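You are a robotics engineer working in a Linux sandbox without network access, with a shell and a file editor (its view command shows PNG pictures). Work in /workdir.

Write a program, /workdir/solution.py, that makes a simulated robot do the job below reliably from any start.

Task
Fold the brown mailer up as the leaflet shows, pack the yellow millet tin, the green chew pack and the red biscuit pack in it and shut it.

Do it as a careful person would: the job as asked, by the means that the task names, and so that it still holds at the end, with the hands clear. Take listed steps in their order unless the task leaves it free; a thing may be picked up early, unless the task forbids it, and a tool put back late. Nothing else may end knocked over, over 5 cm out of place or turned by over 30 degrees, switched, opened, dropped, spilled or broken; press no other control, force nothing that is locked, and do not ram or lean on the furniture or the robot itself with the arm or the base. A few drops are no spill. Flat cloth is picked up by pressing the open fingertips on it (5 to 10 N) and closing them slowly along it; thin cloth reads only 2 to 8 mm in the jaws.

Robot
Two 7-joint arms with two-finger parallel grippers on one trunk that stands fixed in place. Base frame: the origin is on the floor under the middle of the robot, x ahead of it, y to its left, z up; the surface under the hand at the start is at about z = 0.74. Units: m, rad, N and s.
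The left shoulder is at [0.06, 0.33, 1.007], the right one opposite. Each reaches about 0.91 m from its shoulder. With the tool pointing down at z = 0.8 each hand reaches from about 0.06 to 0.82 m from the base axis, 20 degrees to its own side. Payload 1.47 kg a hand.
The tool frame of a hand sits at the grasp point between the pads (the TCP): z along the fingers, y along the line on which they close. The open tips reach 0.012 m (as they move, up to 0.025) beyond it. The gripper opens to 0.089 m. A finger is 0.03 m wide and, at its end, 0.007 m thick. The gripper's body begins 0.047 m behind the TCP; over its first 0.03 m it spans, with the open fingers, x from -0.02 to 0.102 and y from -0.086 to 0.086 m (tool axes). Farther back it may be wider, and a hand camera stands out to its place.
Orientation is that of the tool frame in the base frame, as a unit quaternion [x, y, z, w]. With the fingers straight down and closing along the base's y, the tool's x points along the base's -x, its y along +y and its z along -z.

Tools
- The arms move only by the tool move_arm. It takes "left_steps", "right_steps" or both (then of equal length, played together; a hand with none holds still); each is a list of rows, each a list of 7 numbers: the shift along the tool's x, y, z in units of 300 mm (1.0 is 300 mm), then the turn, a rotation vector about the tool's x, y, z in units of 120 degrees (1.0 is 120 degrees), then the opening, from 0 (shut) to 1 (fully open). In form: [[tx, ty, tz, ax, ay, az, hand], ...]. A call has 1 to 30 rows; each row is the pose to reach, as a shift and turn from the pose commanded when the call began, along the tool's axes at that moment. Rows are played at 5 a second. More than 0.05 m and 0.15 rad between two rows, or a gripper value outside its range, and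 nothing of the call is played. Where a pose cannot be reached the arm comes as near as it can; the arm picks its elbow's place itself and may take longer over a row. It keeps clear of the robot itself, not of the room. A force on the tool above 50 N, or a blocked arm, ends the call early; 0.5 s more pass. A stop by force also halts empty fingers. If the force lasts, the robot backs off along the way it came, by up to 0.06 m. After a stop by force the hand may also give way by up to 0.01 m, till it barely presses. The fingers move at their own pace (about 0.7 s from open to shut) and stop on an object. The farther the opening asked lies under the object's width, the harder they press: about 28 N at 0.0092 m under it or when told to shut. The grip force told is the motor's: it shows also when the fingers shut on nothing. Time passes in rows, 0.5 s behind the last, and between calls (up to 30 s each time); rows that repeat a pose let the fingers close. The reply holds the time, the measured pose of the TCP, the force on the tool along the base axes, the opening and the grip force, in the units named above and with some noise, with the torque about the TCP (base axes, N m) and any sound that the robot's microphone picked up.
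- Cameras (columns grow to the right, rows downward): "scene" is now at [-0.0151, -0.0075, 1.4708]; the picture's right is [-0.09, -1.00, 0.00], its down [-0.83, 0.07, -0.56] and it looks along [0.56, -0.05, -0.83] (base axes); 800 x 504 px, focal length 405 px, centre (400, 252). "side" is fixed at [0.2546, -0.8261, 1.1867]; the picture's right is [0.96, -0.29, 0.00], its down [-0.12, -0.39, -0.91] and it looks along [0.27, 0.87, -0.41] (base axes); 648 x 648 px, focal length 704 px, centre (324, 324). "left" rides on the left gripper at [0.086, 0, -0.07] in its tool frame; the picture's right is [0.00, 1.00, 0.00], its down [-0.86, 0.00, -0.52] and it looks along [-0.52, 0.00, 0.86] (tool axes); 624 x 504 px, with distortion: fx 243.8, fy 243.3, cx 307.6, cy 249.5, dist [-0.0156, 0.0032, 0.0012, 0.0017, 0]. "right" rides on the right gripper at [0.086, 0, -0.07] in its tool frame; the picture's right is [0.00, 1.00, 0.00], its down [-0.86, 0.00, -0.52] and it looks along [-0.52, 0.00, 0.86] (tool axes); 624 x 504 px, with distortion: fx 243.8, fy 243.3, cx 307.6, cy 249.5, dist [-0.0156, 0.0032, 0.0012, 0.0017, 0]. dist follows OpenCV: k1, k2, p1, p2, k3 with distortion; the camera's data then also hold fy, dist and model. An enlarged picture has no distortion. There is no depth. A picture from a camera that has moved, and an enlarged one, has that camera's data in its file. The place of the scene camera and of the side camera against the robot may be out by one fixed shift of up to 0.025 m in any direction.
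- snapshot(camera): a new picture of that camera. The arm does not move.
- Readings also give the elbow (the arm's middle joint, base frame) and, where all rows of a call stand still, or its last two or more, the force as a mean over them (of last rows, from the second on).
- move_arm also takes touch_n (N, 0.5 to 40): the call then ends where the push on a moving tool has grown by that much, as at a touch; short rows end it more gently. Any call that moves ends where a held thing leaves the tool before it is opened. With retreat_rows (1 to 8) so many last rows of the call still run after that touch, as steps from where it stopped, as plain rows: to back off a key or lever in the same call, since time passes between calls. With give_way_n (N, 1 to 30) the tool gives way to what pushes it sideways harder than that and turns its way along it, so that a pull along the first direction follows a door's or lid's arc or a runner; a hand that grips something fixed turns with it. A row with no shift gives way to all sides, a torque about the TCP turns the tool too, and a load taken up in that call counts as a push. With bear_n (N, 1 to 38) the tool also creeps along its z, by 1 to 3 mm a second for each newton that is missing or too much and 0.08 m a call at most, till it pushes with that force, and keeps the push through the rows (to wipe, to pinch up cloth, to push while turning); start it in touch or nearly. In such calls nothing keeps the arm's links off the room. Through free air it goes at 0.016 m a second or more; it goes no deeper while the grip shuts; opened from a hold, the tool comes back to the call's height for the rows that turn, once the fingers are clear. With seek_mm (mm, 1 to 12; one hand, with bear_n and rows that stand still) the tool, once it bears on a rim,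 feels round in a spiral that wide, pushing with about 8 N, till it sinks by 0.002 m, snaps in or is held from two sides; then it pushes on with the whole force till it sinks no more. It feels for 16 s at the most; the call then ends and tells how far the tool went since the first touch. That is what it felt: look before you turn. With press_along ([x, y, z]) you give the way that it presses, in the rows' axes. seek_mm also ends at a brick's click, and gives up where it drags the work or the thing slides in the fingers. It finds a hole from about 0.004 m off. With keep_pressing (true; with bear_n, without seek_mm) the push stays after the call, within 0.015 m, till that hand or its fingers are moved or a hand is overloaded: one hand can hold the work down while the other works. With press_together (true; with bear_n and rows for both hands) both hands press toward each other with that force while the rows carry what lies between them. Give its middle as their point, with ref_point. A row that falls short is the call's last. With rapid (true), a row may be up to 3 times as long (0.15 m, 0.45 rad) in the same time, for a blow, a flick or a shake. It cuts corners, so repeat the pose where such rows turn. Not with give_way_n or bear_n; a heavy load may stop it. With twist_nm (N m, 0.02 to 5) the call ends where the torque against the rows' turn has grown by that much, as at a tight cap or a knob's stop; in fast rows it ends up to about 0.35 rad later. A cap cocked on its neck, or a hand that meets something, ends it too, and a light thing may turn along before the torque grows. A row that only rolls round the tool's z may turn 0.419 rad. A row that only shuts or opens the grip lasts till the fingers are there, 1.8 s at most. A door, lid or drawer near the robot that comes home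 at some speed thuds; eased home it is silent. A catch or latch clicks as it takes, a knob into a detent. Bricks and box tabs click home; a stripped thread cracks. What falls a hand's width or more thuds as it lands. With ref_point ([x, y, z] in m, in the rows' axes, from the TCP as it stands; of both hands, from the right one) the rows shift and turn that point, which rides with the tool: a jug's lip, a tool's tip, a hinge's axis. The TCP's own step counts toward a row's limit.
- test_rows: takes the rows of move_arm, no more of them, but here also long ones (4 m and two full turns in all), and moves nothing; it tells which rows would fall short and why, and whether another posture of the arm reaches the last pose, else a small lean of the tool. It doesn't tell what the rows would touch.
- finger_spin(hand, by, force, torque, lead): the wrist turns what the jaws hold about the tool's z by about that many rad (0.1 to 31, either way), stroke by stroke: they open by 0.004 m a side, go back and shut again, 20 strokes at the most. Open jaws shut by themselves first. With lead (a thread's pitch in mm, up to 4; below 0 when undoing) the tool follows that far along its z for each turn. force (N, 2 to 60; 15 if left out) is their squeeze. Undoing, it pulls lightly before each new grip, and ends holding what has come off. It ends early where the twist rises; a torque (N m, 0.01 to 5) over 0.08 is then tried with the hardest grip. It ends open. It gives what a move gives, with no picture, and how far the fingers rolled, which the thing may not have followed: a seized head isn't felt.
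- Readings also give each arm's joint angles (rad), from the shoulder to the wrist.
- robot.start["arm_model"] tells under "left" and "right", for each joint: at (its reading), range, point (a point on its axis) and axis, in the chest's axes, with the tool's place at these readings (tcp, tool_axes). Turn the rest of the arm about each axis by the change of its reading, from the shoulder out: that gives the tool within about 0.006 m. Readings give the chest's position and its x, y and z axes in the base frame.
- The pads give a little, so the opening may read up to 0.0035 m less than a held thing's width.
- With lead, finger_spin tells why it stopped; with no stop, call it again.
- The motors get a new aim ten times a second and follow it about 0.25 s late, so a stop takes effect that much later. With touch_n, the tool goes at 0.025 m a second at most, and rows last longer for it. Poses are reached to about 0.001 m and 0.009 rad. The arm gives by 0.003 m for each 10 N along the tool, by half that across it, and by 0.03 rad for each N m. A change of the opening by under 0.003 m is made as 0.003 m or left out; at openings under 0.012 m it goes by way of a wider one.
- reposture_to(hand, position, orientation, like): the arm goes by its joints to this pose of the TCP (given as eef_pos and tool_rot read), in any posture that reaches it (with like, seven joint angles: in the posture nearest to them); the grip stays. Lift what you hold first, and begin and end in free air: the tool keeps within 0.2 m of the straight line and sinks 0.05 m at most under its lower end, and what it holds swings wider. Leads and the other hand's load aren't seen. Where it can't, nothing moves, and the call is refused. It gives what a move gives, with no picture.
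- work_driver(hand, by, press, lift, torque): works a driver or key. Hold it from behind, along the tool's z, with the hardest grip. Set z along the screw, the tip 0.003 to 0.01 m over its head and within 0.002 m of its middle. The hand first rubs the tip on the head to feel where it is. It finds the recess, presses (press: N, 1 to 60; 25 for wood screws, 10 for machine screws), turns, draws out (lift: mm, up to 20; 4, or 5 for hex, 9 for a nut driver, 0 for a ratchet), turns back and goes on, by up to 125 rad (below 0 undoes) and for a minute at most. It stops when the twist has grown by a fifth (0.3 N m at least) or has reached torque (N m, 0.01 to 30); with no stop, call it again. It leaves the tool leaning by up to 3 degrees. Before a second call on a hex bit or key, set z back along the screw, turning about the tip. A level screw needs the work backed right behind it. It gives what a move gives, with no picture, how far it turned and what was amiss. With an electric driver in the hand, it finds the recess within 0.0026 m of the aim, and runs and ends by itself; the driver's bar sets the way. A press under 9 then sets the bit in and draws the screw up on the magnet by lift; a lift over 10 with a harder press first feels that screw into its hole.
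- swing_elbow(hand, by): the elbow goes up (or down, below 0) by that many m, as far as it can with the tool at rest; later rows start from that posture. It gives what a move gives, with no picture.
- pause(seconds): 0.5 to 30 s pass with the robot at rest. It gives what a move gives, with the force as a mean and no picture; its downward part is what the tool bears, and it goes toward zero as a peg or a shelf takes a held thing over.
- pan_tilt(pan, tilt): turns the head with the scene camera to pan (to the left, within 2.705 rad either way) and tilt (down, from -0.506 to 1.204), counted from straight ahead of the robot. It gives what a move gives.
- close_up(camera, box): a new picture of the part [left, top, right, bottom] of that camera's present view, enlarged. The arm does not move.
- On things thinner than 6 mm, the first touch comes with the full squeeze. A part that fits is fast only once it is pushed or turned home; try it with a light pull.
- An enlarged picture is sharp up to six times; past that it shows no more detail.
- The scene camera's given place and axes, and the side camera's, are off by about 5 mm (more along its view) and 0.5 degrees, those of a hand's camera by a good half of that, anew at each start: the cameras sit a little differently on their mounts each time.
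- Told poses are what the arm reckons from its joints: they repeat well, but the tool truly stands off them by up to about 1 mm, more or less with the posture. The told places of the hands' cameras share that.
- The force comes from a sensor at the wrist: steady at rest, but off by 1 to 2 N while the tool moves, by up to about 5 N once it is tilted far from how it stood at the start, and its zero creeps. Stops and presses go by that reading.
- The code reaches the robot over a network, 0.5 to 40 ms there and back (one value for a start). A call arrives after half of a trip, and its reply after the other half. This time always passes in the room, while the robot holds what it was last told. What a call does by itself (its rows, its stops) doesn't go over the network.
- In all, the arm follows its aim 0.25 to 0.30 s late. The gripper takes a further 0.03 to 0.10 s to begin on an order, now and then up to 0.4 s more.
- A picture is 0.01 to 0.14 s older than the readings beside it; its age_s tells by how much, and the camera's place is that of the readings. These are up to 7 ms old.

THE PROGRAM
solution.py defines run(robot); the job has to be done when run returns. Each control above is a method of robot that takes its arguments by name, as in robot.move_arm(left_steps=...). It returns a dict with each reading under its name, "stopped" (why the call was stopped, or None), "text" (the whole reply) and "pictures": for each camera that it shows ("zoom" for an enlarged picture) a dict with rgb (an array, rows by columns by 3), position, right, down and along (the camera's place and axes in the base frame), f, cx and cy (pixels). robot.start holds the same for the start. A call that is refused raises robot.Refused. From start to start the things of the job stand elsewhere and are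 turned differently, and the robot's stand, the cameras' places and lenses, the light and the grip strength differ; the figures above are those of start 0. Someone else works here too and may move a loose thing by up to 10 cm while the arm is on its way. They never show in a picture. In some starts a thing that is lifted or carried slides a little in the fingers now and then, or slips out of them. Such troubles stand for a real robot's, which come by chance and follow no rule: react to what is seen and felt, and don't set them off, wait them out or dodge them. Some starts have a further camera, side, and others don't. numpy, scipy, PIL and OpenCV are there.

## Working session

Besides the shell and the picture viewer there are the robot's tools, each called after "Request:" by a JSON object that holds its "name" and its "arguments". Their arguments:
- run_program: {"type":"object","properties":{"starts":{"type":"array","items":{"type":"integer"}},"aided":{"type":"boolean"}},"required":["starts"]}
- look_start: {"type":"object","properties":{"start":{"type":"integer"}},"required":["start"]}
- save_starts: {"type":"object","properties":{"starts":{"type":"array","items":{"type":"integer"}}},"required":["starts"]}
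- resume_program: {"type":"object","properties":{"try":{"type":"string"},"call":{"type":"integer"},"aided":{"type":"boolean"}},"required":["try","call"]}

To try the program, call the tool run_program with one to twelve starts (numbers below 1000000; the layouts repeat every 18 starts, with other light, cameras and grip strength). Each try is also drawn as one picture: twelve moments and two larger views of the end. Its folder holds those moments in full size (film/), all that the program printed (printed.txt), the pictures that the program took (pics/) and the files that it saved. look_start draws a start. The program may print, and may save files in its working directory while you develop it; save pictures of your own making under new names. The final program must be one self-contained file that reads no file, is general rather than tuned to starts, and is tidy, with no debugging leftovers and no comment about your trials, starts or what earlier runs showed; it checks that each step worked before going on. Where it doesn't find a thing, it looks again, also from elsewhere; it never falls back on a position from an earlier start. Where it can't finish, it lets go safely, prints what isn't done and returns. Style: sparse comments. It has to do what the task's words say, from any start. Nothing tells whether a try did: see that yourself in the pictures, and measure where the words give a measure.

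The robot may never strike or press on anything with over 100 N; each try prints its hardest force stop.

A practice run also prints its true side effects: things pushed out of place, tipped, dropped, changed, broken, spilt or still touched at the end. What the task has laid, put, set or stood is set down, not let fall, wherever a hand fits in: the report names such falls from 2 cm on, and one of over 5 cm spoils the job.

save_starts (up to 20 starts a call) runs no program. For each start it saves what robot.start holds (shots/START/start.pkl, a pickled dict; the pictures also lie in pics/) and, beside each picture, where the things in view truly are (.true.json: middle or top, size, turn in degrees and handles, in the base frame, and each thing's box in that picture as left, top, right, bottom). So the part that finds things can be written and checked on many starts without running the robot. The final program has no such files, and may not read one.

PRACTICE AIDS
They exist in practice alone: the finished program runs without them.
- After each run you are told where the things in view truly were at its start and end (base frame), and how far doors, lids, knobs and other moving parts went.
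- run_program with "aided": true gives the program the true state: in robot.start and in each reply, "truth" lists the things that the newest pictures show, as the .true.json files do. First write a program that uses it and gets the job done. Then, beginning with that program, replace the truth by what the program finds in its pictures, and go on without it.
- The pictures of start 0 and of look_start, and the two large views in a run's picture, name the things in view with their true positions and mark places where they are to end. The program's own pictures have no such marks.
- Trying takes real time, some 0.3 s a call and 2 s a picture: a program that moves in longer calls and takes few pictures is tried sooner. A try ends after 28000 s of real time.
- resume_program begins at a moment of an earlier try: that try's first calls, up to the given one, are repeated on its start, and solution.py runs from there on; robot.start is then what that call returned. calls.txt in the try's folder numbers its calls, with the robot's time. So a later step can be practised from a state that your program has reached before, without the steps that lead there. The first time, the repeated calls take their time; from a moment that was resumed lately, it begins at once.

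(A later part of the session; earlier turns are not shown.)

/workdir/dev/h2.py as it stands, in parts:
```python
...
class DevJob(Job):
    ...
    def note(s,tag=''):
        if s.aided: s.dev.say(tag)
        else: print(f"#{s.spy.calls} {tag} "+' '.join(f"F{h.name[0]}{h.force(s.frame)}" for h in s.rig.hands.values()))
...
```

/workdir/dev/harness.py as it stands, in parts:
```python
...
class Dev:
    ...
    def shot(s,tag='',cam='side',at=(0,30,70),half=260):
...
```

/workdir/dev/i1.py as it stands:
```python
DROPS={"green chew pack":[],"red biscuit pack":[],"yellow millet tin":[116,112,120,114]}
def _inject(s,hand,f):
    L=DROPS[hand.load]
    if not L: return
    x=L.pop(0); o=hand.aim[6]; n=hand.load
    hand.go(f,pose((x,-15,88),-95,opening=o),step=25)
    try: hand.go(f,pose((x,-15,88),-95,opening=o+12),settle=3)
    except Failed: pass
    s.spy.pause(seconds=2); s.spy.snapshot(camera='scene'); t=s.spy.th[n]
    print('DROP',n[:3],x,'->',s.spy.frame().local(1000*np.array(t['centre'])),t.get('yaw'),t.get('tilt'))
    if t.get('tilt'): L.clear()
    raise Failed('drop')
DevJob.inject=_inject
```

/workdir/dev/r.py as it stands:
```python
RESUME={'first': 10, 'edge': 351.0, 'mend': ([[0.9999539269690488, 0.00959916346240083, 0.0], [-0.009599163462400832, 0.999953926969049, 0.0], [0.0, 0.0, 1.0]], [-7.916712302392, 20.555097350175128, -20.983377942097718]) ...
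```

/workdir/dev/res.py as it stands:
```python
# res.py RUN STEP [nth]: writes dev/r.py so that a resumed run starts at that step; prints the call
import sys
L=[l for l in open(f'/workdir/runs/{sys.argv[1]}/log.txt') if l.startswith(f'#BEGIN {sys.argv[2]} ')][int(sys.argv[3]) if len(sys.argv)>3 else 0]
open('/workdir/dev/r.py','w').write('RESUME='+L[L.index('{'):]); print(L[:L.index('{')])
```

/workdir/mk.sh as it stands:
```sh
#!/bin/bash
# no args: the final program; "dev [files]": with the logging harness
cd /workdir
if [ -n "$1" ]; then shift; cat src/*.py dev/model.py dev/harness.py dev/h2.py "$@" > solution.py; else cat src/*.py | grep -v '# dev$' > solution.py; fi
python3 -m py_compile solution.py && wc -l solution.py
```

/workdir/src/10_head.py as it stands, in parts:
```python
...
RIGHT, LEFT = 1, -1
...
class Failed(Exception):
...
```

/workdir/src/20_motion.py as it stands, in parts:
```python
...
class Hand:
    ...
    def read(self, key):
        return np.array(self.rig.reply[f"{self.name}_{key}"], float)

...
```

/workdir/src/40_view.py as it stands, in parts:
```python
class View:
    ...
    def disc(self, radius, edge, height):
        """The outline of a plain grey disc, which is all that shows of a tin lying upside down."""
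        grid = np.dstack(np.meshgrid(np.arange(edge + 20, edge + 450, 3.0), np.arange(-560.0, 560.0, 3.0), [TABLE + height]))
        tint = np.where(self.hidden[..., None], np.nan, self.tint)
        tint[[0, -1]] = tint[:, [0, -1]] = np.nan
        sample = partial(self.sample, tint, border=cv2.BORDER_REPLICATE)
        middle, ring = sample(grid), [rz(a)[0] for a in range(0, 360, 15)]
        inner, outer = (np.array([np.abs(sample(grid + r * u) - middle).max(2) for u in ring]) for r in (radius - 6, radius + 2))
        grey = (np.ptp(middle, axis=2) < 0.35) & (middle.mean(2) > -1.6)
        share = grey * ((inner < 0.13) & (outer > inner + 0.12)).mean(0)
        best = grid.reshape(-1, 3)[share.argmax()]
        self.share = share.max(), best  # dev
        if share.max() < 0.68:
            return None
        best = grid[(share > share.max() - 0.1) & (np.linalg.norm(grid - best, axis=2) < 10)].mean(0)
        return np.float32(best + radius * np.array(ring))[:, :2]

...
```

Request:
{"name": "resume_program", "arguments": {"try": "056_start181", "call": 333, "aided": true}}

```text
start 181: the program crashed; ended at 714 s after 48 calls; force stops 0; side effects: treat tin was dropped, not set down; yellow millet tin was let fall 9 cm into its place; picture: runs/060_start181/film.png
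truly, at the start (base frame, m): brown mailer middle [0.512, -0.081, 0.741], turned -59.0 degrees; yellow millet tin middle [0.528, 0.185, 0.748], turned 78.0 degrees; brown mailer inside top [0.516, -0.079, 0.743], turned -59.0 degrees; green chew pack middle [0.645, -0.358, 0.748], turned 148.0 degrees; red biscuit pack middle [0.742, -0.332, 0.748], turned -37.0 degrees; brown mailer left wall top middle [0.426, 0.063, 0.741], turned to 0.0 degrees (shut 90.0, open 0.0); brown mailer left inner wall middle [0.408, 0.094, 0.741], turned to 0.0 degrees (shut 90.0, open 0.0); brown mailer left outer wall middle [0.445, 0.032, 0.741], turned to -0.0 degrees (shut 90.0, open 0.0); brown mailer left back ear middle [0.527, 0.067, 0.741], turned to 0.0 degrees (shut 90.0, open 0.0); brown mailer left front ear middle [0.375, -0.023, 0.741], turned to -0.0 degrees (shut 90.0, open 0.0); brown mailer left lid wing middle [0.608, 0.106, 0.741], turned to 0.0 degrees (shut 90.0, open 0.0); brown mailer back wall middle [0.589, -0.035, 0.741], turned to -0.0 degrees (shut 90.0, open 0.0); brown mailer front wall middle [0.436, -0.127, 0.741], turned to 0.0 degrees (shut 90.0, open 0.0); brown mailer lid middle [0.665, 0.01, 0.741], turned to -0.0 degrees (shut 90.0, open 0.0); brown mailer right front ear middle [0.498, -0.229, 0.741], turned to -0.0 degrees (shut 90.0, open 0.0); brown mailer tuck flap middle [0.737, 0.053, 0.741], turned to -0.0 degrees (shut 90.0, open 0.0)
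truly, at the end (base frame, m): brown mailer middle [0.503, -0.001, 0.741], turned -89.0 degrees; yellow millet tin middle [0.491, 0.202, 0.748], turned 96.0 degrees; brown mailer inside top [0.507, -0.001, 0.743], turned -89.0 degrees; green chew pack middle [0.503, -0.06, 0.751], turned -1.0 degrees; red biscuit pack middle [0.502, 0.055, 0.751], turned -179.0 degrees; brown mailer right lid wing middle [0.563, -0.112, 0.863], turned to 1.2 degrees (shut 90.0, open 0.0); brown mailer left lid wing middle [0.561, 0.111, 0.863], turned to 0.2 degrees (shut 90.0, open 0.0); brown mailer right wall top middle [0.504, -0.096, 0.808], turned to 90.4 degrees (shut 90.0, open 0.0); brown mailer left wall top middle [0.502, 0.094, 0.808], turned to 88.3 degrees (shut 90.0, open 0.0)
truly, parts that move: brown mailer left wall top turns from 90 (shut) to 0 (open) degrees: 0 at the start, 0 to 88.3 on the way, 88.3 at the end; brown mailer left inner wall turns from 90 (shut) to 0 (open) degrees: 0 at the start, 0 to 91.1 on the way, 91.1 at the end; brown mailer left outer wall turns from 90 (shut) to 0 (open) degrees: -0 at the start, -0 to 89.6 on the way, 89.6 at the end; brown mailer left back ear turns from 90 (shut) to 0 (open) degrees: 0 at the start, 0 to 89.5 on the way, 89.5 at the end; brown mailer left front ear turns from 90 (shut) to 0 (open) degrees: -0 at the start, -0 to 89.5 on the way, 89.5 at the end; brown mailer left lid wing turns from 90 (shut) to 0 (open) degrees: 0 at the start, 0 to 0.2 on the way, 0.2 at the end; brown mailer back wall turns from 90 (shut) to 0 (open) degrees: -0 at the start, -0 to 89.3 on the way, 89.3 at the end; brown mailer front wall turns from 90 (shut) to 0 (open) degrees: 0 at the start, 0 to 89.3 on the way, 89.3 at the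 end
10@1 DROP yel 116 -> [-203.2   -9.2    8. ] 96.0 180
packing the yellow millet tin: drop
Traceback (most recent call last):
  File "solution.py", line 1685, in run
    j=make(robot); j.work(); j.note('CHECK end')
                   ~~~~~~^^
  File "solution.py", line 1454, in work
    if self.attempt(step, before):
       ~~~~~~~~~~~~^^^^^^^^^^^^^^
  File "solution.py", line 1441, in attempt
    return step.done()
           ~~~~~~~~~^^
  File "solution.py", line 1255, in packed
    x, y, _ = self.frame.local(vec(*self.find(name)[:2], 0))
                                    ~~~~~~~~~^^^^^^
  File "solution.py", line 720, in find
    found = view.spot(GOODS[name], self.edge, 0.0, name in self.fallen)
  File "solution.py", line 446, in spot
    (x, y), (a, b), yaw = cv2.minAreaRect(outline)
                          ~~~~~~~~~~~~~~~^^^^^^^^^
cv2.error: OpenCV(4.12.0) /io/opencv/modules/imgproc/src/convhull.cpp:143: error: (-215:Assertion failed) total >= 0 && (depth == CV_32F || depth == CV_32S) in function 'convexHull'
```

```bash
cd /workdir; python3 - <<'E'
def sub(f,a,b):
    s=open('src/'+f).read(); assert s.count(a)==1,(f,a,s.count(a)); open('src/'+f,'w').write(s.replace(a,b))
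sub('40_view.py','return np.float32(best + radius * np.array(ring))[:, :2]','return np.float32([(best + radius * u)[:2] for u in ring])')
E
./mk.sh dev dev/r.py dev/i1.py
```

```text
1701 solution.py
```

Request:
{"name": "resume_program", "arguments": {"try": "056_start181", "call": 333, "aided": true}}

```text
start 181: the program ran to its end; ended at 902 s after 138 calls; force stops 0; side effects: none; picture: runs/061_start181/film.png
truly, at the start (base frame, m): brown mailer middle [0.512, -0.081, 0.741], turned -59.0 degrees; yellow millet tin middle [0.528, 0.185, 0.748], turned 78.0 degrees; brown mailer inside top [0.516, -0.079, 0.743], turned -59.0 degrees; green chew pack middle [0.645, -0.358, 0.748], turned 148.0 degrees; red biscuit pack middle [0.742, -0.332, 0.748], turned -37.0 degrees; brown mailer left wall top middle [0.426, 0.063, 0.741], turned to 0.0 degrees (shut 90.0, open 0.0); brown mailer left inner wall middle [0.408, 0.094, 0.741], turned to 0.0 degrees (shut 90.0, open 0.0); brown mailer left outer wall middle [0.445, 0.032, 0.741], turned to -0.0 degrees (shut 90.0, open 0.0); brown mailer left back ear middle [0.527, 0.067, 0.741], turned to 0.0 degrees (shut 90.0, open 0.0); brown mailer left front ear middle [0.375, -0.023, 0.741], turned to -0.0 degrees (shut 90.0, open 0.0); brown mailer left lid wing middle [0.608, 0.106, 0.741], turned to 0.0 degrees (shut 90.0, open 0.0); brown mailer back wall middle [0.589, -0.035, 0.741], turned to -0.0 degrees (shut 90.0, open 0.0); brown mailer front wall middle [0.436, -0.127, 0.741], turned to 0.0 degrees (shut 90.0, open 0.0); brown mailer lid middle [0.665, 0.01, 0.741], turned to -0.0 degrees (shut 90.0, open 0.0); brown mailer right front ear middle [0.498, -0.229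, 0.741], turned to -0.0 degrees (shut 90.0, open 0.0); brown mailer tuck flap middle [0.737, 0.053, 0.741], turned to -0.0 degrees (shut 90.0, open 0.0)
truly, at the end (base frame, m): brown mailer middle [0.509, -0.002, 0.741], turned -90.0 degrees; yellow millet tin middle [0.511, -0.005, 0.751], turned -70.0 degrees; brown mailer inside top [0.513, -0.002, 0.743], turned -90.0 degrees; green chew pack middle [0.509, -0.068, 0.751], turned 0.0 degrees; red biscuit pack middle [0.507, 0.054, 0.751], turned -178.0 degrees; brown mailer right wall top middle [0.51, -0.097, 0.808], turned to 90.2 degrees (shut 90.0, open 0.0); brown mailer left wall top middle [0.508, 0.093, 0.808], turned to 88.0 degrees (shut 90.0, open 0.0); brown mailer right front ear middle [0.478, -0.097, 0.773], turned to 89.5 degrees (shut 90.0, open 0.0); brown mailer right outer wall middle [0.51, -0.1, 0.775], turned to 89.6 degrees (shut 90.0, open 0.0); brown mailer left front ear middle [0.477, 0.093, 0.773], turned to 89.5 degrees (shut 90.0, open 0.0); brown mailer right lid wing middle [0.511, -0.089, 0.782], turned to 90.3 degrees (shut 90.0, open 0.0); brown mailer left outer wall middle [0.508, 0.097, 0.775], turned to 89.6 degrees (shut 90.0, open 0.0); brown mailer left lid wing middle [0.509, 0.085, 0.782], turned to 90.1 degrees (shut 90.0, open 0.0); brown mailer right inner wall middle [0.51, -0.093, 0.775], turned to 89.2 degrees (shut 90.0, open 0.0); brown mailer left inner wall middle [0.508, 0.09, 0.775], turned to 91.4 degrees (shut 90.0, open 0.0); brown mailer left back ear middle [0.539, 0.094, 0.773], turned to 89.5 degrees (shut 90.0, open 0.0)
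truly, parts that move: brown mailer left wall top turns from 90 (shut) to 0 (open) degrees: 0 at the start, 0 to 88.3 on the way, 88 at the end; brown mailer left inner wall turns from 90 (shut) to 0 (open) degrees: 0 at the start, 0 to 91.4 on the way, 91.4 at the end; brown mailer left outer wall turns from 90 (shut) to 0 (open) degrees: -0 at the start, -0 to 89.6 on the way, 89.6 at the end; brown mailer left back ear turns from 90 (shut) to 0 (open) degrees: 0 at the start, 0 to 89.5 on the way, 89.5 at the end; brown mailer left front ear turns from 90 (shut) to 0 (open) degrees: -0 at the start, -0 to 89.5 on the way, 89.5 at the end; brown mailer left lid wing turns from 90 (shut) to 0 (open) degrees: 0 at the start, 0 to 171.8 on the way, 90.1 at the end; brown mailer back wall turns from 90 (shut) to 0 (open) degrees: -0 at the start, -0 to 91.2 on the way, 91.1 at the end; brown mailer front wall turns from 90 (shut) to 0 (open) degrees: 0 at the start, 0 to 91.1 on the way, 89.2 at the end
10@1 DROP yel 116 -> [-196.2   -9.3    8. ] 96.0 180
packing the yellow millet tin: drop
10@22 11@61 12@76 13@94 14@119 The mailer is folded, packed and shut.
END 138  [array([66. , -0.5, 11. ]), array([-56. ,  -1.6,  11. ]), array([ 3.,  2., 11.])]
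```

```bash
cd /workdir; cat > dev/i2.py <<'E'
N=Counter()
_go=Hand.go
def go(s,f,*p,**k):
    if N['skip']==1 and k.get('step')==4 and len(p)==1: N['skip']=2; return True
    return _go(s,f,*p,**k)
Hand.go=go
_roll=DevJob.roll
def roll(s,side):
    N['roll']+=1
    if N['roll']==1: N['skip']=1
    _roll(s,side)
DevJob.roll=roll
_seat=DevJob.seat
def seat(s,side):
    N['seat',side]+=1
    if N['seat',side]==1 and side==RIGHT: raise Failed('injected')
    _seat(s,side)
DevJob.seat=seat
_back=DevJob.back_off
def back(s):
    _back(s); s.note('CHECK backed'); s.dev.shot('backed','scene',half=200)
DevJob.back_off=back
_steps=DevJob.steps
DevJob.steps=lambda s:list(_steps(s))[:8]
E
python3 dev/res.py 056_start181 6; ./mk.sh dev dev/r.py dev/i2.py
```

```text
#BEGIN 6 229 rolling the left wall 
1712 solution.py
```

Request:
{"name": "resume_program", "arguments": {"try": "056_start181", "call": 229, "aided": true}}

```text
start 181: the program ran to its end; ended at 933 s after 232 calls; force stops 0; side effects: none; picture: runs/062_start181/film.png
truly, at the start (base frame, m): brown mailer middle [0.512, -0.081, 0.741], turned -59.0 degrees; yellow millet tin middle [0.528, 0.185, 0.748], turned 78.0 degrees; brown mailer inside top [0.516, -0.079, 0.743], turned -59.0 degrees; green chew pack middle [0.645, -0.358, 0.748], turned 148.0 degrees; red biscuit pack middle [0.742, -0.332, 0.748], turned -37.0 degrees; brown mailer left wall top middle [0.426, 0.063, 0.741], turned to 0.0 degrees (shut 90.0, open 0.0); brown mailer left inner wall middle [0.408, 0.094, 0.741], turned to 0.0 degrees (shut 90.0, open 0.0); brown mailer left outer wall middle [0.445, 0.032, 0.741], turned to -0.0 degrees (shut 90.0, open 0.0); brown mailer left back ear middle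 [0.527, 0.067, 0.741], turned to 0.0 degrees (shut 90.0, open 0.0); brown mailer left front ear middle [0.375, -0.023, 0.741], turned to -0.0 degrees (shut 90.0, open 0.0); brown mailer left lid wing middle [0.608, 0.106, 0.741], turned to 0.0 degrees (shut 90.0, open 0.0); brown mailer back wall middle [0.589, -0.035, 0.741], turned to -0.0 degrees (shut 90.0, open 0.0); brown mailer front wall middle [0.436, -0.127, 0.741], turned to 0.0 degrees (shut 90.0, open 0.0); brown mailer lid middle [0.665, 0.01, 0.741], turned to -0.0 degrees (shut 90.0, open 0.0); brown mailer right front ear middle [0.498, -0.229, 0.741], turned to -0.0 degrees (shut 90.0, open 0.0); brown mailer tuck flap middle [0.737, 0.053, 0.741], turned to -0.0 degrees (shut 90.0, open 0.0)
truly, at the end (base frame, m): brown mailer middle [0.502, -0.005, 0.741], turned -92.0 degrees; yellow millet tin middle [0.529, 0.34, 0.748], turned 78.0 degrees; brown mailer inside top [0.506, -0.005, 0.743], turned -92.0 degrees; green chew pack middle [0.645, -0.358, 0.748], turned 148.0 degrees; red biscuit pack middle [0.671, -0.479, 0.748], turned -37.0 degrees; brown mailer right lid wing middle [0.554, -0.119, 0.863], turned to 0.9 degrees (shut 90.0, open 0.0); brown mailer right inner wall middle [0.498, -0.131, 0.82], turned to 25.7 degrees (shut 90.0, open 0.0); brown mailer left lid wing middle [0.564, 0.104, 0.863], turned to -0.4 degrees (shut 90.0, open 0.0); brown mailer right wall top middle [0.497, -0.15, 0.791], turned to 56.1 degrees (shut 90.0, open 0.0); brown mailer left wall top middle [0.506, 0.09, 0.808], turned to 84.6 degrees (shut 90.0, open 0.0); brown mailer right outer wall middle [0.498, -0.127, 0.765], turned to 44.0 degrees (shut 90.0, open 0.0); brown mailer right front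 ear middle [0.467, -0.1, 0.773], turned to 86.7 degrees (shut 90.0, open 0.0); brown mailer tuck flap middle [0.558, -0.007, 0.947], turned to 0.4 degrees (shut 90.0, open 0.0); brown mailer left front ear middle [0.475, 0.091, 0.773], turned to 89.5 degrees (shut 90.0, open 0.0); brown mailer right back ear middle [0.53, -0.103, 0.773], turned to 85.6 degrees (shut 90.0, open 0.0); brown mailer left outer wall middle [0.506, 0.093, 0.775], turned to 89.6 degrees (shut 90.0, open 0.0)
truly, parts that move: brown mailer left wall top turns from 90 (shut) to 0 (open) degrees: 0 at the start, -0.6 to 90.9 on the way, 84.6 at the end; brown mailer left inner wall turns from 90 (shut) to 0 (open) degrees: 0 at the start, 0 to 115.2 on the way, 94.8 at the end; brown mailer left outer wall turns from 90 (shut) to 0 (open) degrees: -0 at the start, -0.2 to 90.3 on the way, 89.6 at the end; brown mailer left back ear turns from 90 (shut) to 0 (open) degrees: 0 at the start, -14 to 161.4 on the way, 89.5 at the end; brown mailer left front ear turns from 90 (shut) to 0 (open) degrees: -0 at the start, -15.5 to 169 on the way, 89.5 at the end; brown mailer left lid wing turns from 90 (shut) to 0 (open) degrees: 0 at the start, -0.5 to 1 on the way, -0.4 at the end; brown mailer back wall turns from 90 (shut) to 0 (open) degrees: -0 at the start, -0 to 143.6 on the way, 89.7 at the end; brown mailer front wall turns from 90 (shut) to 0 (open) degrees: 0 at the start, 0 to 144.6 on the way, 90.1 at the end
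6@1 6@58 7@116 rolling the right wall: injected
#140 look v8 0.85 at 503,-1,-90 err[0.2 1.3]/-0.4 Rinner=0/26 Rtop=6/56 Router=78/51 | back=90 front=90 Router=78 Rtop=6 Rinner=0
7@140 #144 look v9 0.81 at 502,-1,-90 err[-0.2  0.3]/0.4  | back=90 front=90
#149 look v10 0.81 at 503,-1,-91 err[0.  0.7]/-0.3 Rtop=6/56 Router=78/51 | Router=78
rolling the right wall: the inner wall does not go down
#167 look v11 0.88 at 502,-1,-91 err[0.2 0.2]/-0.5 Rinner=0/26 Rtop=9/56 Router=75/44 | back=90 front=90 Router=75 Rtop=9 Rinner=0
7@167 rolling the right wall: the inner wall does not go down
7@195 rolling the right wall: the inner wall does not go down
7@222 rolling the right wall: a finger came down on the card
Stopped, as rolling the right wall does not work. Not done: rolling the right wall.
END 232 Rwing=1 Lwing=-0 Rinner=26 Linner=95 RfE=87 Rtop=56 Ltop=85 RbE=86 Router=44 lid=1 flap=0 [array([347.7, 155.2,   8. ]), array([467.7, 185.5,   8. ]), array([-345.7,   14.3,    8. ])]
```

```bash
cd /workdir; awk '/#BEGIN 6/{p=1} /#BEGIN 7/{p=0} p' runs/062_start181/log.txt | cut -c1-150 | grep -v BEGIN | head -40
```

```text
#3 erect 84 z=65.6 d[-0.2 -1. ]/-0.4 back=71 front=71 Fl[-0.9  0.3  6.3]
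#4 erect 76 z=60.4 d[-0.2 -1. ]/-0.4 LfE=89 LbE=85 back=81 front=79 lid=-2 Fl[0.1 0.1 6.3] !l:link-Lwing0
#5 erect 68 z=58.2 d[-0.2 -1. ]/-0.4 back=83 front=82 lid=-3 Fl[-0.5  0.1  8.3] !l:link-lid4,link-Lwing0
#6 erect 62 z=54.1 d[-0.2 -1. ]/-0.4 LbE=86 back=85 front=88 lid=-5 Fl[0.5 0.5 8.9] !l:link-lid4,link-Lwing0
#9 pinch w=3.2 d[-0.3 -0.9]/-0.3 RfE=90 RbE=90 Fl[-0.6  0.2  8.2] !l:link-lid3,link-Lwing0
#13 look v0 0.96 at 502,0,-90 err[0.3 0.9]/0.1  | back=84 front=87
#16 under d[-0.7 -0.1]/0.0 LfE=88 LbE=84 lid=-2 Fr[0.  0.7 3.1]
#17 look v1 0.97 at 503,-0,-90 err[0.4 0.6]/0.1  | Louter=0
#18 outer d[-0.8 -0.2]/0.1  Fr[ 0.4 -1.3  6. ]
#19 top d[-0.9 -0.1]/0.0  Fr[ 0.5 -1.5  6.5]
#20 150 w=34.4 d[-1.  -0.3]/-0.3 LbE=87 Fr[ 0.1 -0.6  4.8] !aa4
#21 pinch w=3.2 d[-0.2 -0.1]/-0.0 LfE=90 LbE=90 Fr[ 0.7 -0.9  5.4] Fl[-2.1  0.8  0.4] !aa16
#26 pressed z=15.2 d[-0.2 -0.1]/-0.0 LfE=88 LbE=85 Fr[ 0.3 -0.3  4.2] Fl[-0.3  0.5  7.7] !aa20 !l:body-LfE0
#28 pressed z=15.2 d[-0.4 -0.1]/-0.1 LfE=91 Fr[ 0.6 -1.   5.1] Fl[0.4 1.3 7.5] !aa21 !l:body-LfE0
#32 pressed z=14.8 d[-0.9 -0.1]/-0.0  Fr[ 0.1 -0.2  4.4] Fl[-0.1  0.  16.3] !aa20 !l:body-LfE0
#37 pressed z=15.0 d[-0.9 -0.8]/-0.0  Fr[-0.1 -0.4  3.6] Fl[0.1 0.1 5.6] !aa21 !l:body-LfE0
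#40 pressed z=14.9 d[-0.9 -1.1]/-0.0  Fr[-0.3 -0.7  3.3] Fl[-0.6 -1.5 11. ] !aa21 !l:body-LfE0
#45 pressed z=13.6 d[-0.9 -1.1]/-0.0  Fr[-0.2  1.4  0.8] Fl[-0.9 -1.3 33.8] !aa21 !l:body-LfE0
#51 released d[-0.9 -1.7]/0.1 LfE=88 front=91
#58 look v2 0.89 at 502,-0,-89 err[0.9 0.8]/0.5  | back=75 front=81 Louter=0 Ltop=0 Linner=0
#58 CHECK d[-0.9 -0.7]/-0.5 RfE=88 LfE=88 RbE=84 LbE=84 back=78 front=80
#62 erect 84 z=65.9 d[-0.7 -0.3]/-0.2 front=84 Fl[0.1 0.5 4.4] !l:link-Lwing4
#63 erect 76 z=64.1 d[-0.7 -0.3]/-0.2 LbE=85 back=82 front=89 lid=-4 Fl[-1.2  0.2  9.6] !l:link-lid2,link-Lwing0
#64 erect 68 z=62.5 d[-0.7 -0.3]/-0.2 LbE=87 back=85 front=92 lid=-8 Fl[ 0.   0.4 13.2] !l:link-lid2,link-Lwing0
#65 erect 62 z=61.7 d[-0.7 -0.3]/-0.2 back=88 lid=-12 Fl[-2.  -2.4 19.3] !l:link-lid2,link-Lwing0
#70 pinch w=3.2 d[-0.3 -0.4]/-0.2 RfE=90 RbE=90 Fr[2.  1.  1.4] Fl[-1.7 -2.6 19.2] !l:link-lid3,link-Lwing0
  >>#71 stopped in row 5 (left hand): the held thing left the tool; the commanded pose is now the measured one
#75 look v3 0.96 at 502,-1,-89 err[0.8 0.9]/0.2  | back=90 front=93
#79 under d[-0.8  0.2]/-0.2 Linner=5 Ltop=6 LbE=84 Louter=10 lid=-1 Fr[ 1.2 -1.4  4.9] !r:body-lid1,body-flap2,body-Rwing0
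#80 look v4 0.94 at 503,-0,-90 err[1.1 1.1]/0.2  | Louter=15
#81 outer d[-1.3  0.4]/0.4 LfE=90 LbE=89 Louter=89 Fr[ 0.3 -0.5  4.1] !r:body-lid2,body-flap3,body-Rwing1
#82 top d[-1.   0.1]/0.4 Linner=21 Ltop=68 Louter=90 Fr[ 0.8 -0.5  5.2] Fl[-3.4 -0.1  3.8] !r:body-lid1,body-flap3,body-Rwing1
#83 150 w=34.4 d[0.3 1.4]/-0.2 Linner=84 RfE=91 Ltop=65 RbE=91 Fr[ 1.7 -1.   5.3] Fl[-1.6 -1.3  2.7] !aa6 !r:body-lid2,body-flap3,body-Rwing1
#84 pinch w=9.7 d[0.  1.8]/-0.5 tilt1 Linner=115 Fr[ 1.6 -0.2  5.5] Fl[-1.2 -0.8 -2.2] !aa19 !r:body-lid1,body-flap3,body-Rwing1 !l:body-Ltop2,body-Li
#87 pressed z=22.3 d[-1.   1.8]/-0.5 Linner=112 Ltop=64 Fr[ 0.4 -0.3  5.8] Fl[ 0.4 -0.2  7. ] !aa18 !r:body-lid2,body-flap3,body-Rwing1 !l:body-LfE3,b
#90 pressed z=22.1 d[-1.3  1.8]/-0.5 Ltop=65 Fr[-0.2  0.1  4.7] Fl[-1.4 -0.5  7.2] !aa20 !r:body-lid2,body-flap3,body-Rwing1 !l:body-LfE3,body-Louter1
#93 pressed z=21.5 d[-1.   1.4]/-0.2 Linner=109 Ltop=68 Fr[-0.5  1.2  3.4] Fl[-1.2 -1.3 14.6] !aa20 !r:body-lid2,body-flap4,body-Rwing2 !l:cam-lid3,bo
#96 pressed z=21.9 d[-1.3  1.1]/-0.2 Ltop=69 Fr[-0.6  0.1  4.8] Fl[-0.5  1.   5.5] !aa20 !r:body-lid2,body-flap3,body-Rwing1 !l:cam-lid3,body-LfE3,cam
#99 pressed z=21.6 d[-1.7 -0.2]/0.1  Fr[-1.   0.2  4.4] Fl[-0.2 -0.1 10.5] !aa20 !r:body-lid1,body-flap3,body-Rwing1 !l:cam-lid2,body-LfE3,cam-Lwing2,
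#104 pressed z=20.3 d[-1.7 -0.2]/0.1 Linner=107 RfE=90 Ltop=70 RbE=90 Fr[-0.8 -1.3  5.7] Fl[-1.1 -0.6 34.1] !aa22 !r:body-lid1,body-flap3,body-Rwing1 
```

```bash
cd /workdir; ls src; wc -l src/*; cat mk.sh
```

```text
10_head.py
20_motion.py
30_blank.py
40_view.py
45_sight.py
50_grips.py
60_fold.py
70_lid.py
80_goods.py
90_job.py
   62 src/10_head.py
  212 src/20_motion.py
   61 src/30_blank.py
  210 src/40_view.py
  205 src/45_sight.py
   87 src/50_grips.py
  216 src/60_fold.py
   63 src/70_lid.py
  173 src/80_goods.py
  177 src/90_job.py
 1466 total
#!/bin/bash
# no args: the final program; "dev [files]": with the logging harness
cd /workdir
if [ -n "$1" ]; then shift; cat src/*.py dev/model.py dev/harness.py dev/h2.py "$@" > solution.py; else cat src/*.py | grep -v '# dev$' > solution.py; fi
python3 -m py_compile solution.py && wc -l solution.py
```

```bash
cd /workdir; cat src/10_head* src/20_motion* src/30_blank*
```

```text
"""Fold the roll-end mailer, pack the three goods in it and shut it.

Lengths are mm and angles degrees. The mailer's frame has its origin on the table under the middle
of the floor panel, x to the right as seen from the front wall, y toward the lid and z up.
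"""
import re
from collections import Counter, namedtuple
from contextlib import suppress
from functools import partial
from itertools import chain, product

import cv2
import numpy as np
from scipy.spatial.transform import Rotation

RIGHT, LEFT = 1, -1
NAME = {RIGHT: "right", LEFT: "left"}
TABLE = 740.0
SPAN = 88.9
UP = np.array([0.0, 0.0, 1.0])
HALF = 1.45
FINGER = 5.5
SHOULDER = np.array([330.0, -390.0])
MIDDLE = np.array([0.0, 45.0, 0.0])
THICK = 17.0

# A colour is told by two log ratios against the grey table: red to green and green to blue.
Good = namedtuple("Good", "size round slot painted colour")
GOODS = {
    "green chew pack": Good((75, 34), False, 59, (0, 17), lambda rg, gb: (rg < -0.12) & (gb > 0.15)),
    "red biscuit pack": Good((60, 42), False, -55, (0, 17), lambda rg, gb: rg > 0.3 + 0.8 * abs(gb)),
    "yellow millet tin": Good((51, 51), True, 4, (12, 17), lambda rg, gb: (rg > 0.05) & (gb > 0.3 + 1.7 * rg)),
}


class Failed(Exception):
    pass


def cos(a):
    return np.cos(np.radians(a))


def sin(a):
    return np.sin(np.radians(a))


def wrap(a):
    return (a + 180.0) % 360.0 - 180.0


def turn(axis, a):
    return cv2.Rodrigues(np.radians(a) * np.asarray(axis, float))[0]


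def rz(a):
    return turn((0, 0, 1), a)


def vec(*v):
    return np.array(v, float)


# A pose is [x, y, z of the point between the fingertips, heading of the hand camera (not wrapped),
# lean of the hand toward x, lean toward y, opening].
def attitude(cam, lean_x=0.0, lean_y=0.0):
    return turn((-lean_y, lean_x, 0), 1.0) @ rz(cam) @ np.diag([1.0, -1.0, -1.0])


def bearing(axes, near):
    """The inverse of attitude, with the camera's heading nearest to the one given."""
    back = -axes[:, 2]
    lean = back[:2] / max(np.hypot(*back[:2]), 1e-9) * np.degrees(np.arctan2(np.hypot(*back[:2]), back[2]))
    x = turn((-lean[1], lean[0], 0), -1.0) @ axes[:, 0]
    return near + wrap(np.degrees(np.arctan2(x[1], x[0])) - near), *lean


def tip_reach(opening):
    return np.sqrt(55.0 ** 2 - (opening / 2 - 9.0) ** 2) - 29.9


def tcp(p):
    axes = attitude(*p[3:6])
    return p[:3] - axes[:, 2] * tip_reach(p[6]), axes


def step_to(start, goal):
    (place, axes), (to, rot) = tcp(start), tcp(goal)
    spin = Rotation.from_matrix(axes.T @ rot).as_rotvec(degrees=True)
    return vec(*((to - place) @ axes / 300.0), *(spin / 120.0), np.clip(goal[6] / SPAN, 0, 1)).tolist()


def pose(at, cam, lean=(0, 0), opening=0.0, point=(0, 0, 0)):
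    """The pose that puts a point of the tool, given from between the fingertips, at a place."""
    return vec(*(vec(*at) - attitude(cam, *lean) @ vec(*point)), cam, *lean, opening)


def against(point, normal, cam, lean=(0, 0), opening=0.0, finger=0):
    """The pose in which the fingertips, or the one on that side of the tool's y, just touch a face."""
    x, y, z = vec(*normal) @ attitude(cam, *lean)
    middle = finger * (opening + FINGER) / 2
    stand = max(max(15.0 * abs(x) - (s * opening / 2 - middle) * y,
                    15.0 * abs(x) - (s * (opening / 2 + FINGER) - middle) * y,
                    8.0 * abs(x) - (s * (opening / 2 + 13.0) - middle) * y + 10.0 * z)
                for s in ([finger] if finger else [-1, 1]))
    return pose(vec(*point) + stand * vec(*normal), cam, lean, opening, (0, middle, 0))


def moved(p, dx=0.0, dy=0.0, dz=0.0, opening=None):
    q = p + vec(dx, dy, dz, 0, 0, 0, 0)
    q[6] = p[6] if opening is None else opening
    return q


class Frame:
    """A frame on the table. With side LEFT it is mirrored, so that one plan serves both ends."""

    def __init__(self, x=0.0, y=0.0, yaw=-90.0, side=RIGHT):
        self.origin, self.yaw, self.side = vec(x, y, TABLE), -90.0 + wrap(yaw + 90.0), side
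        self.axes = rz(yaw) @ np.diag([side, 1.0, 1.0])

    def of(self, side):
        return Frame(*self.origin[:2], self.yaw, side)

    def heading(self, cam):
        return cam if self.side == RIGHT else -180.0 - cam

    def to_base(self, p):
        lean = self.axes[:2, :2] @ p[4:6]
        return vec(*(self.origin + self.axes @ p[:3]), self.heading(p[3]) + self.yaw, *lean, p[6])

    def from_base(self, p):
        lean = self.axes[:2, :2].T @ p[4:6]
        return vec(*self.local(p[:3]), self.heading(p[3] - self.yaw), *lean, p[6])

    def local(self, points):
        return (np.asarray(points) - self.origin) @ self.axes

    def world(self, points):
        return np.asarray(points) @ self.axes.T + self.origin


class Hand:
    def __init__(self, rig, side):
        self.rig, self.side, self.name = rig, side, NAME[side]
        self.aim = self.zero = None
        self.load = None

    def read(self, key):
        return np.array(self.rig.reply[f"{self.name}_{key}"], float)

    def width(self):
        return 1000.0 * float(self.read("width"))

    def grips(self):
        return float(self.read("finger_force")) > 4.5

    def measured(self, opening=None):
        axes = Rotation.from_quat(self.read("tool_rot")).as_matrix()
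        near = self.aim[3] if self.aim is not None else self.side * (-145 - np.degrees(self.read("joint angles")[6])) - 180
        opening = self.width() if opening is None else opening
        return vec(*(1000.0 * self.read("eef_pos") + axes[:, 2] * tip_reach(opening)), *bearing(axes, near), opening)

    def balls(self):
        """Spheres, as x, y, z and radius, that cover the arm."""
        tip, elbow = 1000.0 * self.read("eef_pos"), 1000.0 * self.read("elbow")
        x, _, z = Rotation.from_quat(self.read("tool_rot")).as_matrix().T
        across = np.cross(elbow - tip, z)
        across /= np.linalg.norm(across)
        wrist = tip - 247 * z + 76 * np.cross(z, across)
        arm = [(60, -330 * self.side, 1007, 85), (*elbow, 110), (*wrist, 88), (*(tip - 305 * z), 58),
               (*(tip - 150 * z), 52), (*(tip - 70 * z), 58), (*(tip + 10 * z), 22)]
        motor = [(*(tip - 247 * z + s * 75 * across), 60) for s in (1, -1)]
        camera = (*(tip + 30 * x - 130 * z), 15), (*(tip + 90 * x - 82 * z), 26)
        return np.vstack([np.linspace(a, b, 14) for a, b in [*zip(arm, arm[1:]), motor, camera]])

    def tare(self):
        self.zero = self.read("ft_force")

    def force(self, frame):
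        return (self.read("ft_force") - self.zero) @ frame.axes

    def at(self, frame):
        return frame.from_base(self.aim)

    def felt(self, frame):
        return frame.from_base(self.measured())

    def go(self, frame, *poses, step=30.0, settle=0, **options):
        return self.rig.move({self: [frame.to_base(p) for p in poses]}, step, settle, **options)

    def unwind(self, frame, goal):
        """Go to a pose in free air by the joints, ending with the elbow up."""
        goal = frame.to_base(moved(goal, opening=self.aim[6]))
        place, axes = tcp(goal)
        roll = np.radians(-247.0 - Frame(side=self.side).from_base(goal)[3])
        try:
            self.rig.reply = self.rig.robot.reposture_to(
                hand=self.name, position=(place / 1000).tolist(), orientation=Rotation.from_matrix(axes).as_quat().tolist(),
                like=[0.82, -0.37, -0.51, 2.28, -0.19, 1.19, float(roll)])
        except self.rig.robot.Refused:
            self.rig.move({self: [goal]})
        self.aim = goal
        if self.rig.reply["stopped"]:
            self.rig.resync(self.rig.hands.values())
            raise Failed("the arm was stopped on its way")

    def bear(self, frame, force, rounds=8):
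        """Shift the aim until what the hand touches pushes back with this force."""
        for _ in range(rounds):
            excess = self.force(frame) - force
            if np.abs(excess).max() < 1.0 + 0.06 * np.linalg.norm(force):
                break
            self.go(frame, moved(self.at(frame), *np.clip(0.45 * excess, -8, 8)), step=4, settle=1)


class Rig:
    def __init__(self, robot):
        self.robot, self.reply, self.clicks, self.busy = robot, robot.start, 0, RIGHT
        self.hands = {side: Hand(self, side) for side in (RIGHT, LEFT)}
        for hand in self.hands.values():
            hand.aim = hand.measured()
            hand.tare()

    def move(self, plans, step=30.0, settle=0, **options):
        """Lead hands through equally long lists of poses. False if a touch that was asked for ended it."""
        hands = list(plans)
        self.busy = hands[0].side
        goals = list(zip(*plans.values()))
        for _ in range(12):
            path, last = [], [h.aim for h in hands]
            for row in goals:
                need = max(max(np.linalg.norm((g - p)[:3]) / step, np.abs((g - p)[3:6]).sum() / 7.5,
                               abs((g - p)[6]) / 25.0) for g, p in zip(row, last))
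                n = max(1, int(np.ceil(need - 1e-6)))
                path += [[p + (g - p) * (k + 1) / n for g, p in zip(row, last)] for k in range(n)]
                last = row
            path += [last] * settle
            idle = {h: h.aim for h in self.hands.values() if h not in hands}
            goals = self.play(hands, path, options)
            if not goals:
                return True
            if "as much as was asked" in self.reply["stopped"]:
                return False
            if "held thing left" not in self.reply["stopped"] or any(h.load for h in hands):
                break
            # Card that slides off the fingers while it is folded ends the call and unloads both hands.
            hands += list(idle)
            goals = [[*row, *idle.values()] for row in goals]
        raise Failed(self.reply["stopped"])

    def play(self, hands, path, options):
        """Play rows of poses. Returns those that a stop has left over."""
        for start in range(0, len(path), 30):
            rows = path[start:start + 30]
            steps = {f"{hand.name}_steps": [step_to(hand.aim, row[i]) for row in rows] for i, hand in enumerate(hands)}
            self.reply = self.robot.move_arm(**steps, **options)
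            self.clicks += self.reply["text"].count("click")
            found = re.search(r"stopped in row (\d+)", self.reply["text"])
            done = min(int(found.group(1)), len(rows)) if found else len(rows)
            for hand, p in zip(hands, rows[done - 1]):
                hand.aim = p
            if self.reply["stopped"]:
                self.resync(hands if "as much as was asked" in self.reply["stopped"] else self.hands.values())
                return path[start + done - 1:]
            if "out of reach" in self.reply["text"]:
                self.resync(hands)
                raise Failed("out of reach")
        return []

    @staticmethod
    def resync(hands):
        for hand in hands:
            hand.aim = hand.measured(hand.aim[6])

def blank_panels():
    """name: (parent, point on the hinge, direction away from the hinge, outline), lying flat."""
    def both(half):
        return half + [(-x, y) for x, y in reversed(half)]

    ear = [(95, 59.5), (145, 59.5), (148, 62.5), (148, 106), (123, 118.5), (95, 120)]
    wing = [(87.4, 124.5), (98, 126), (110, 131.5), (123, 141), (135, 155), (145, 170), (145, 206), (87.4, 226)]
    notch = [(11, -122.3), (9.5, -116.8), (5.5, -112.8), (0.1, -111.3)]
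    flap = [(83, 232), (83, 270), (81.3, 278.4), (76.6, 285.6), (69.4, 290.3), (61, 292)]
    panels = {
        "floor": (None, (0, 0), (0, 0), both([(98.3, -56.3), (98.3, 56.3)])),
        "front": ("floor", (0, -56.3), (0, -1), both([(96.3, -56.3), (96.3, -122.3)] + notch)),
        "back": ("floor", (0, 56.3), (0, 1), both([(96.3, 56.3), (96.3, 122.8)])),
        "lid": ("back", (0, 122.8), (0, 1), both([(88, 122.8), (88, 232)])),
        "flap": ("lid", (0, 232), (0, 1), both(flap)),
    }
    for s in (RIGHT, LEFT):
        for name, parent, hinge, outline in (
                ("front ear", "front", 95, [(x, -y) for x, y in ear]),
                ("back ear", "back", 95, ear),
                ("wing", "lid", 87.4, wing),
                ("outer", "floor", 98.3, [(98.3, -57.8), (164.4, -57.8), (164.4, 57.8), (98.3, 57.8)]),
                ("top", ("outer", s), 164.4, [(164.4, -54.3), (171, -54.3), (171, 54.3), (164.4, 54.3)]),
                ("inner", ("top", s), 171, [(171, -54.3), (236, -51.5), (236, 51.5), (171, 54.3)])):
            panels[name, s] = (parent, (s * hinge, 0), (s, 0), [(s * x, y) for x, y in outline])
    return panels


PANELS = blank_panels()


def placements(angles):
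    """Rotation and shift that take each panel from the flat blank to its place at these fold angles."""
    out = {}
    for name, (parent, hinge, away, _) in PANELS.items():
        rot, shift = out.get(parent, (np.eye(3), np.zeros(3)))
        fold = turn((away[1], -away[0], 0), angles.get(name, 0.0))
        pivot = vec(*hinge, HALF)
        out[name] = rot @ fold, shift + rot @ (pivot - fold @ pivot)
    return out



class Crease:
    """A hinge seen end-on: a panel that lay along `away` folds toward `toward`."""

    def __init__(self, point, away, toward=(0, 0, 1)):
        self.point, self.away, self.toward = vec(*point), vec(*away), vec(*toward)

    def along(self, a):
        return self.away * cos(a) + self.toward * sin(a)

    def outward(self, a):
        return self.along(a - 90.0)

    def at(self, a, r, off=0.0):
        return self.point + r * self.along(a) + off * self.outward(a)

    def push(self, a, r, cam, lean=(0, 0), off=0.0):
        return against(self.at(a, r, HALF + off), self.outward(a), cam, lean)
```

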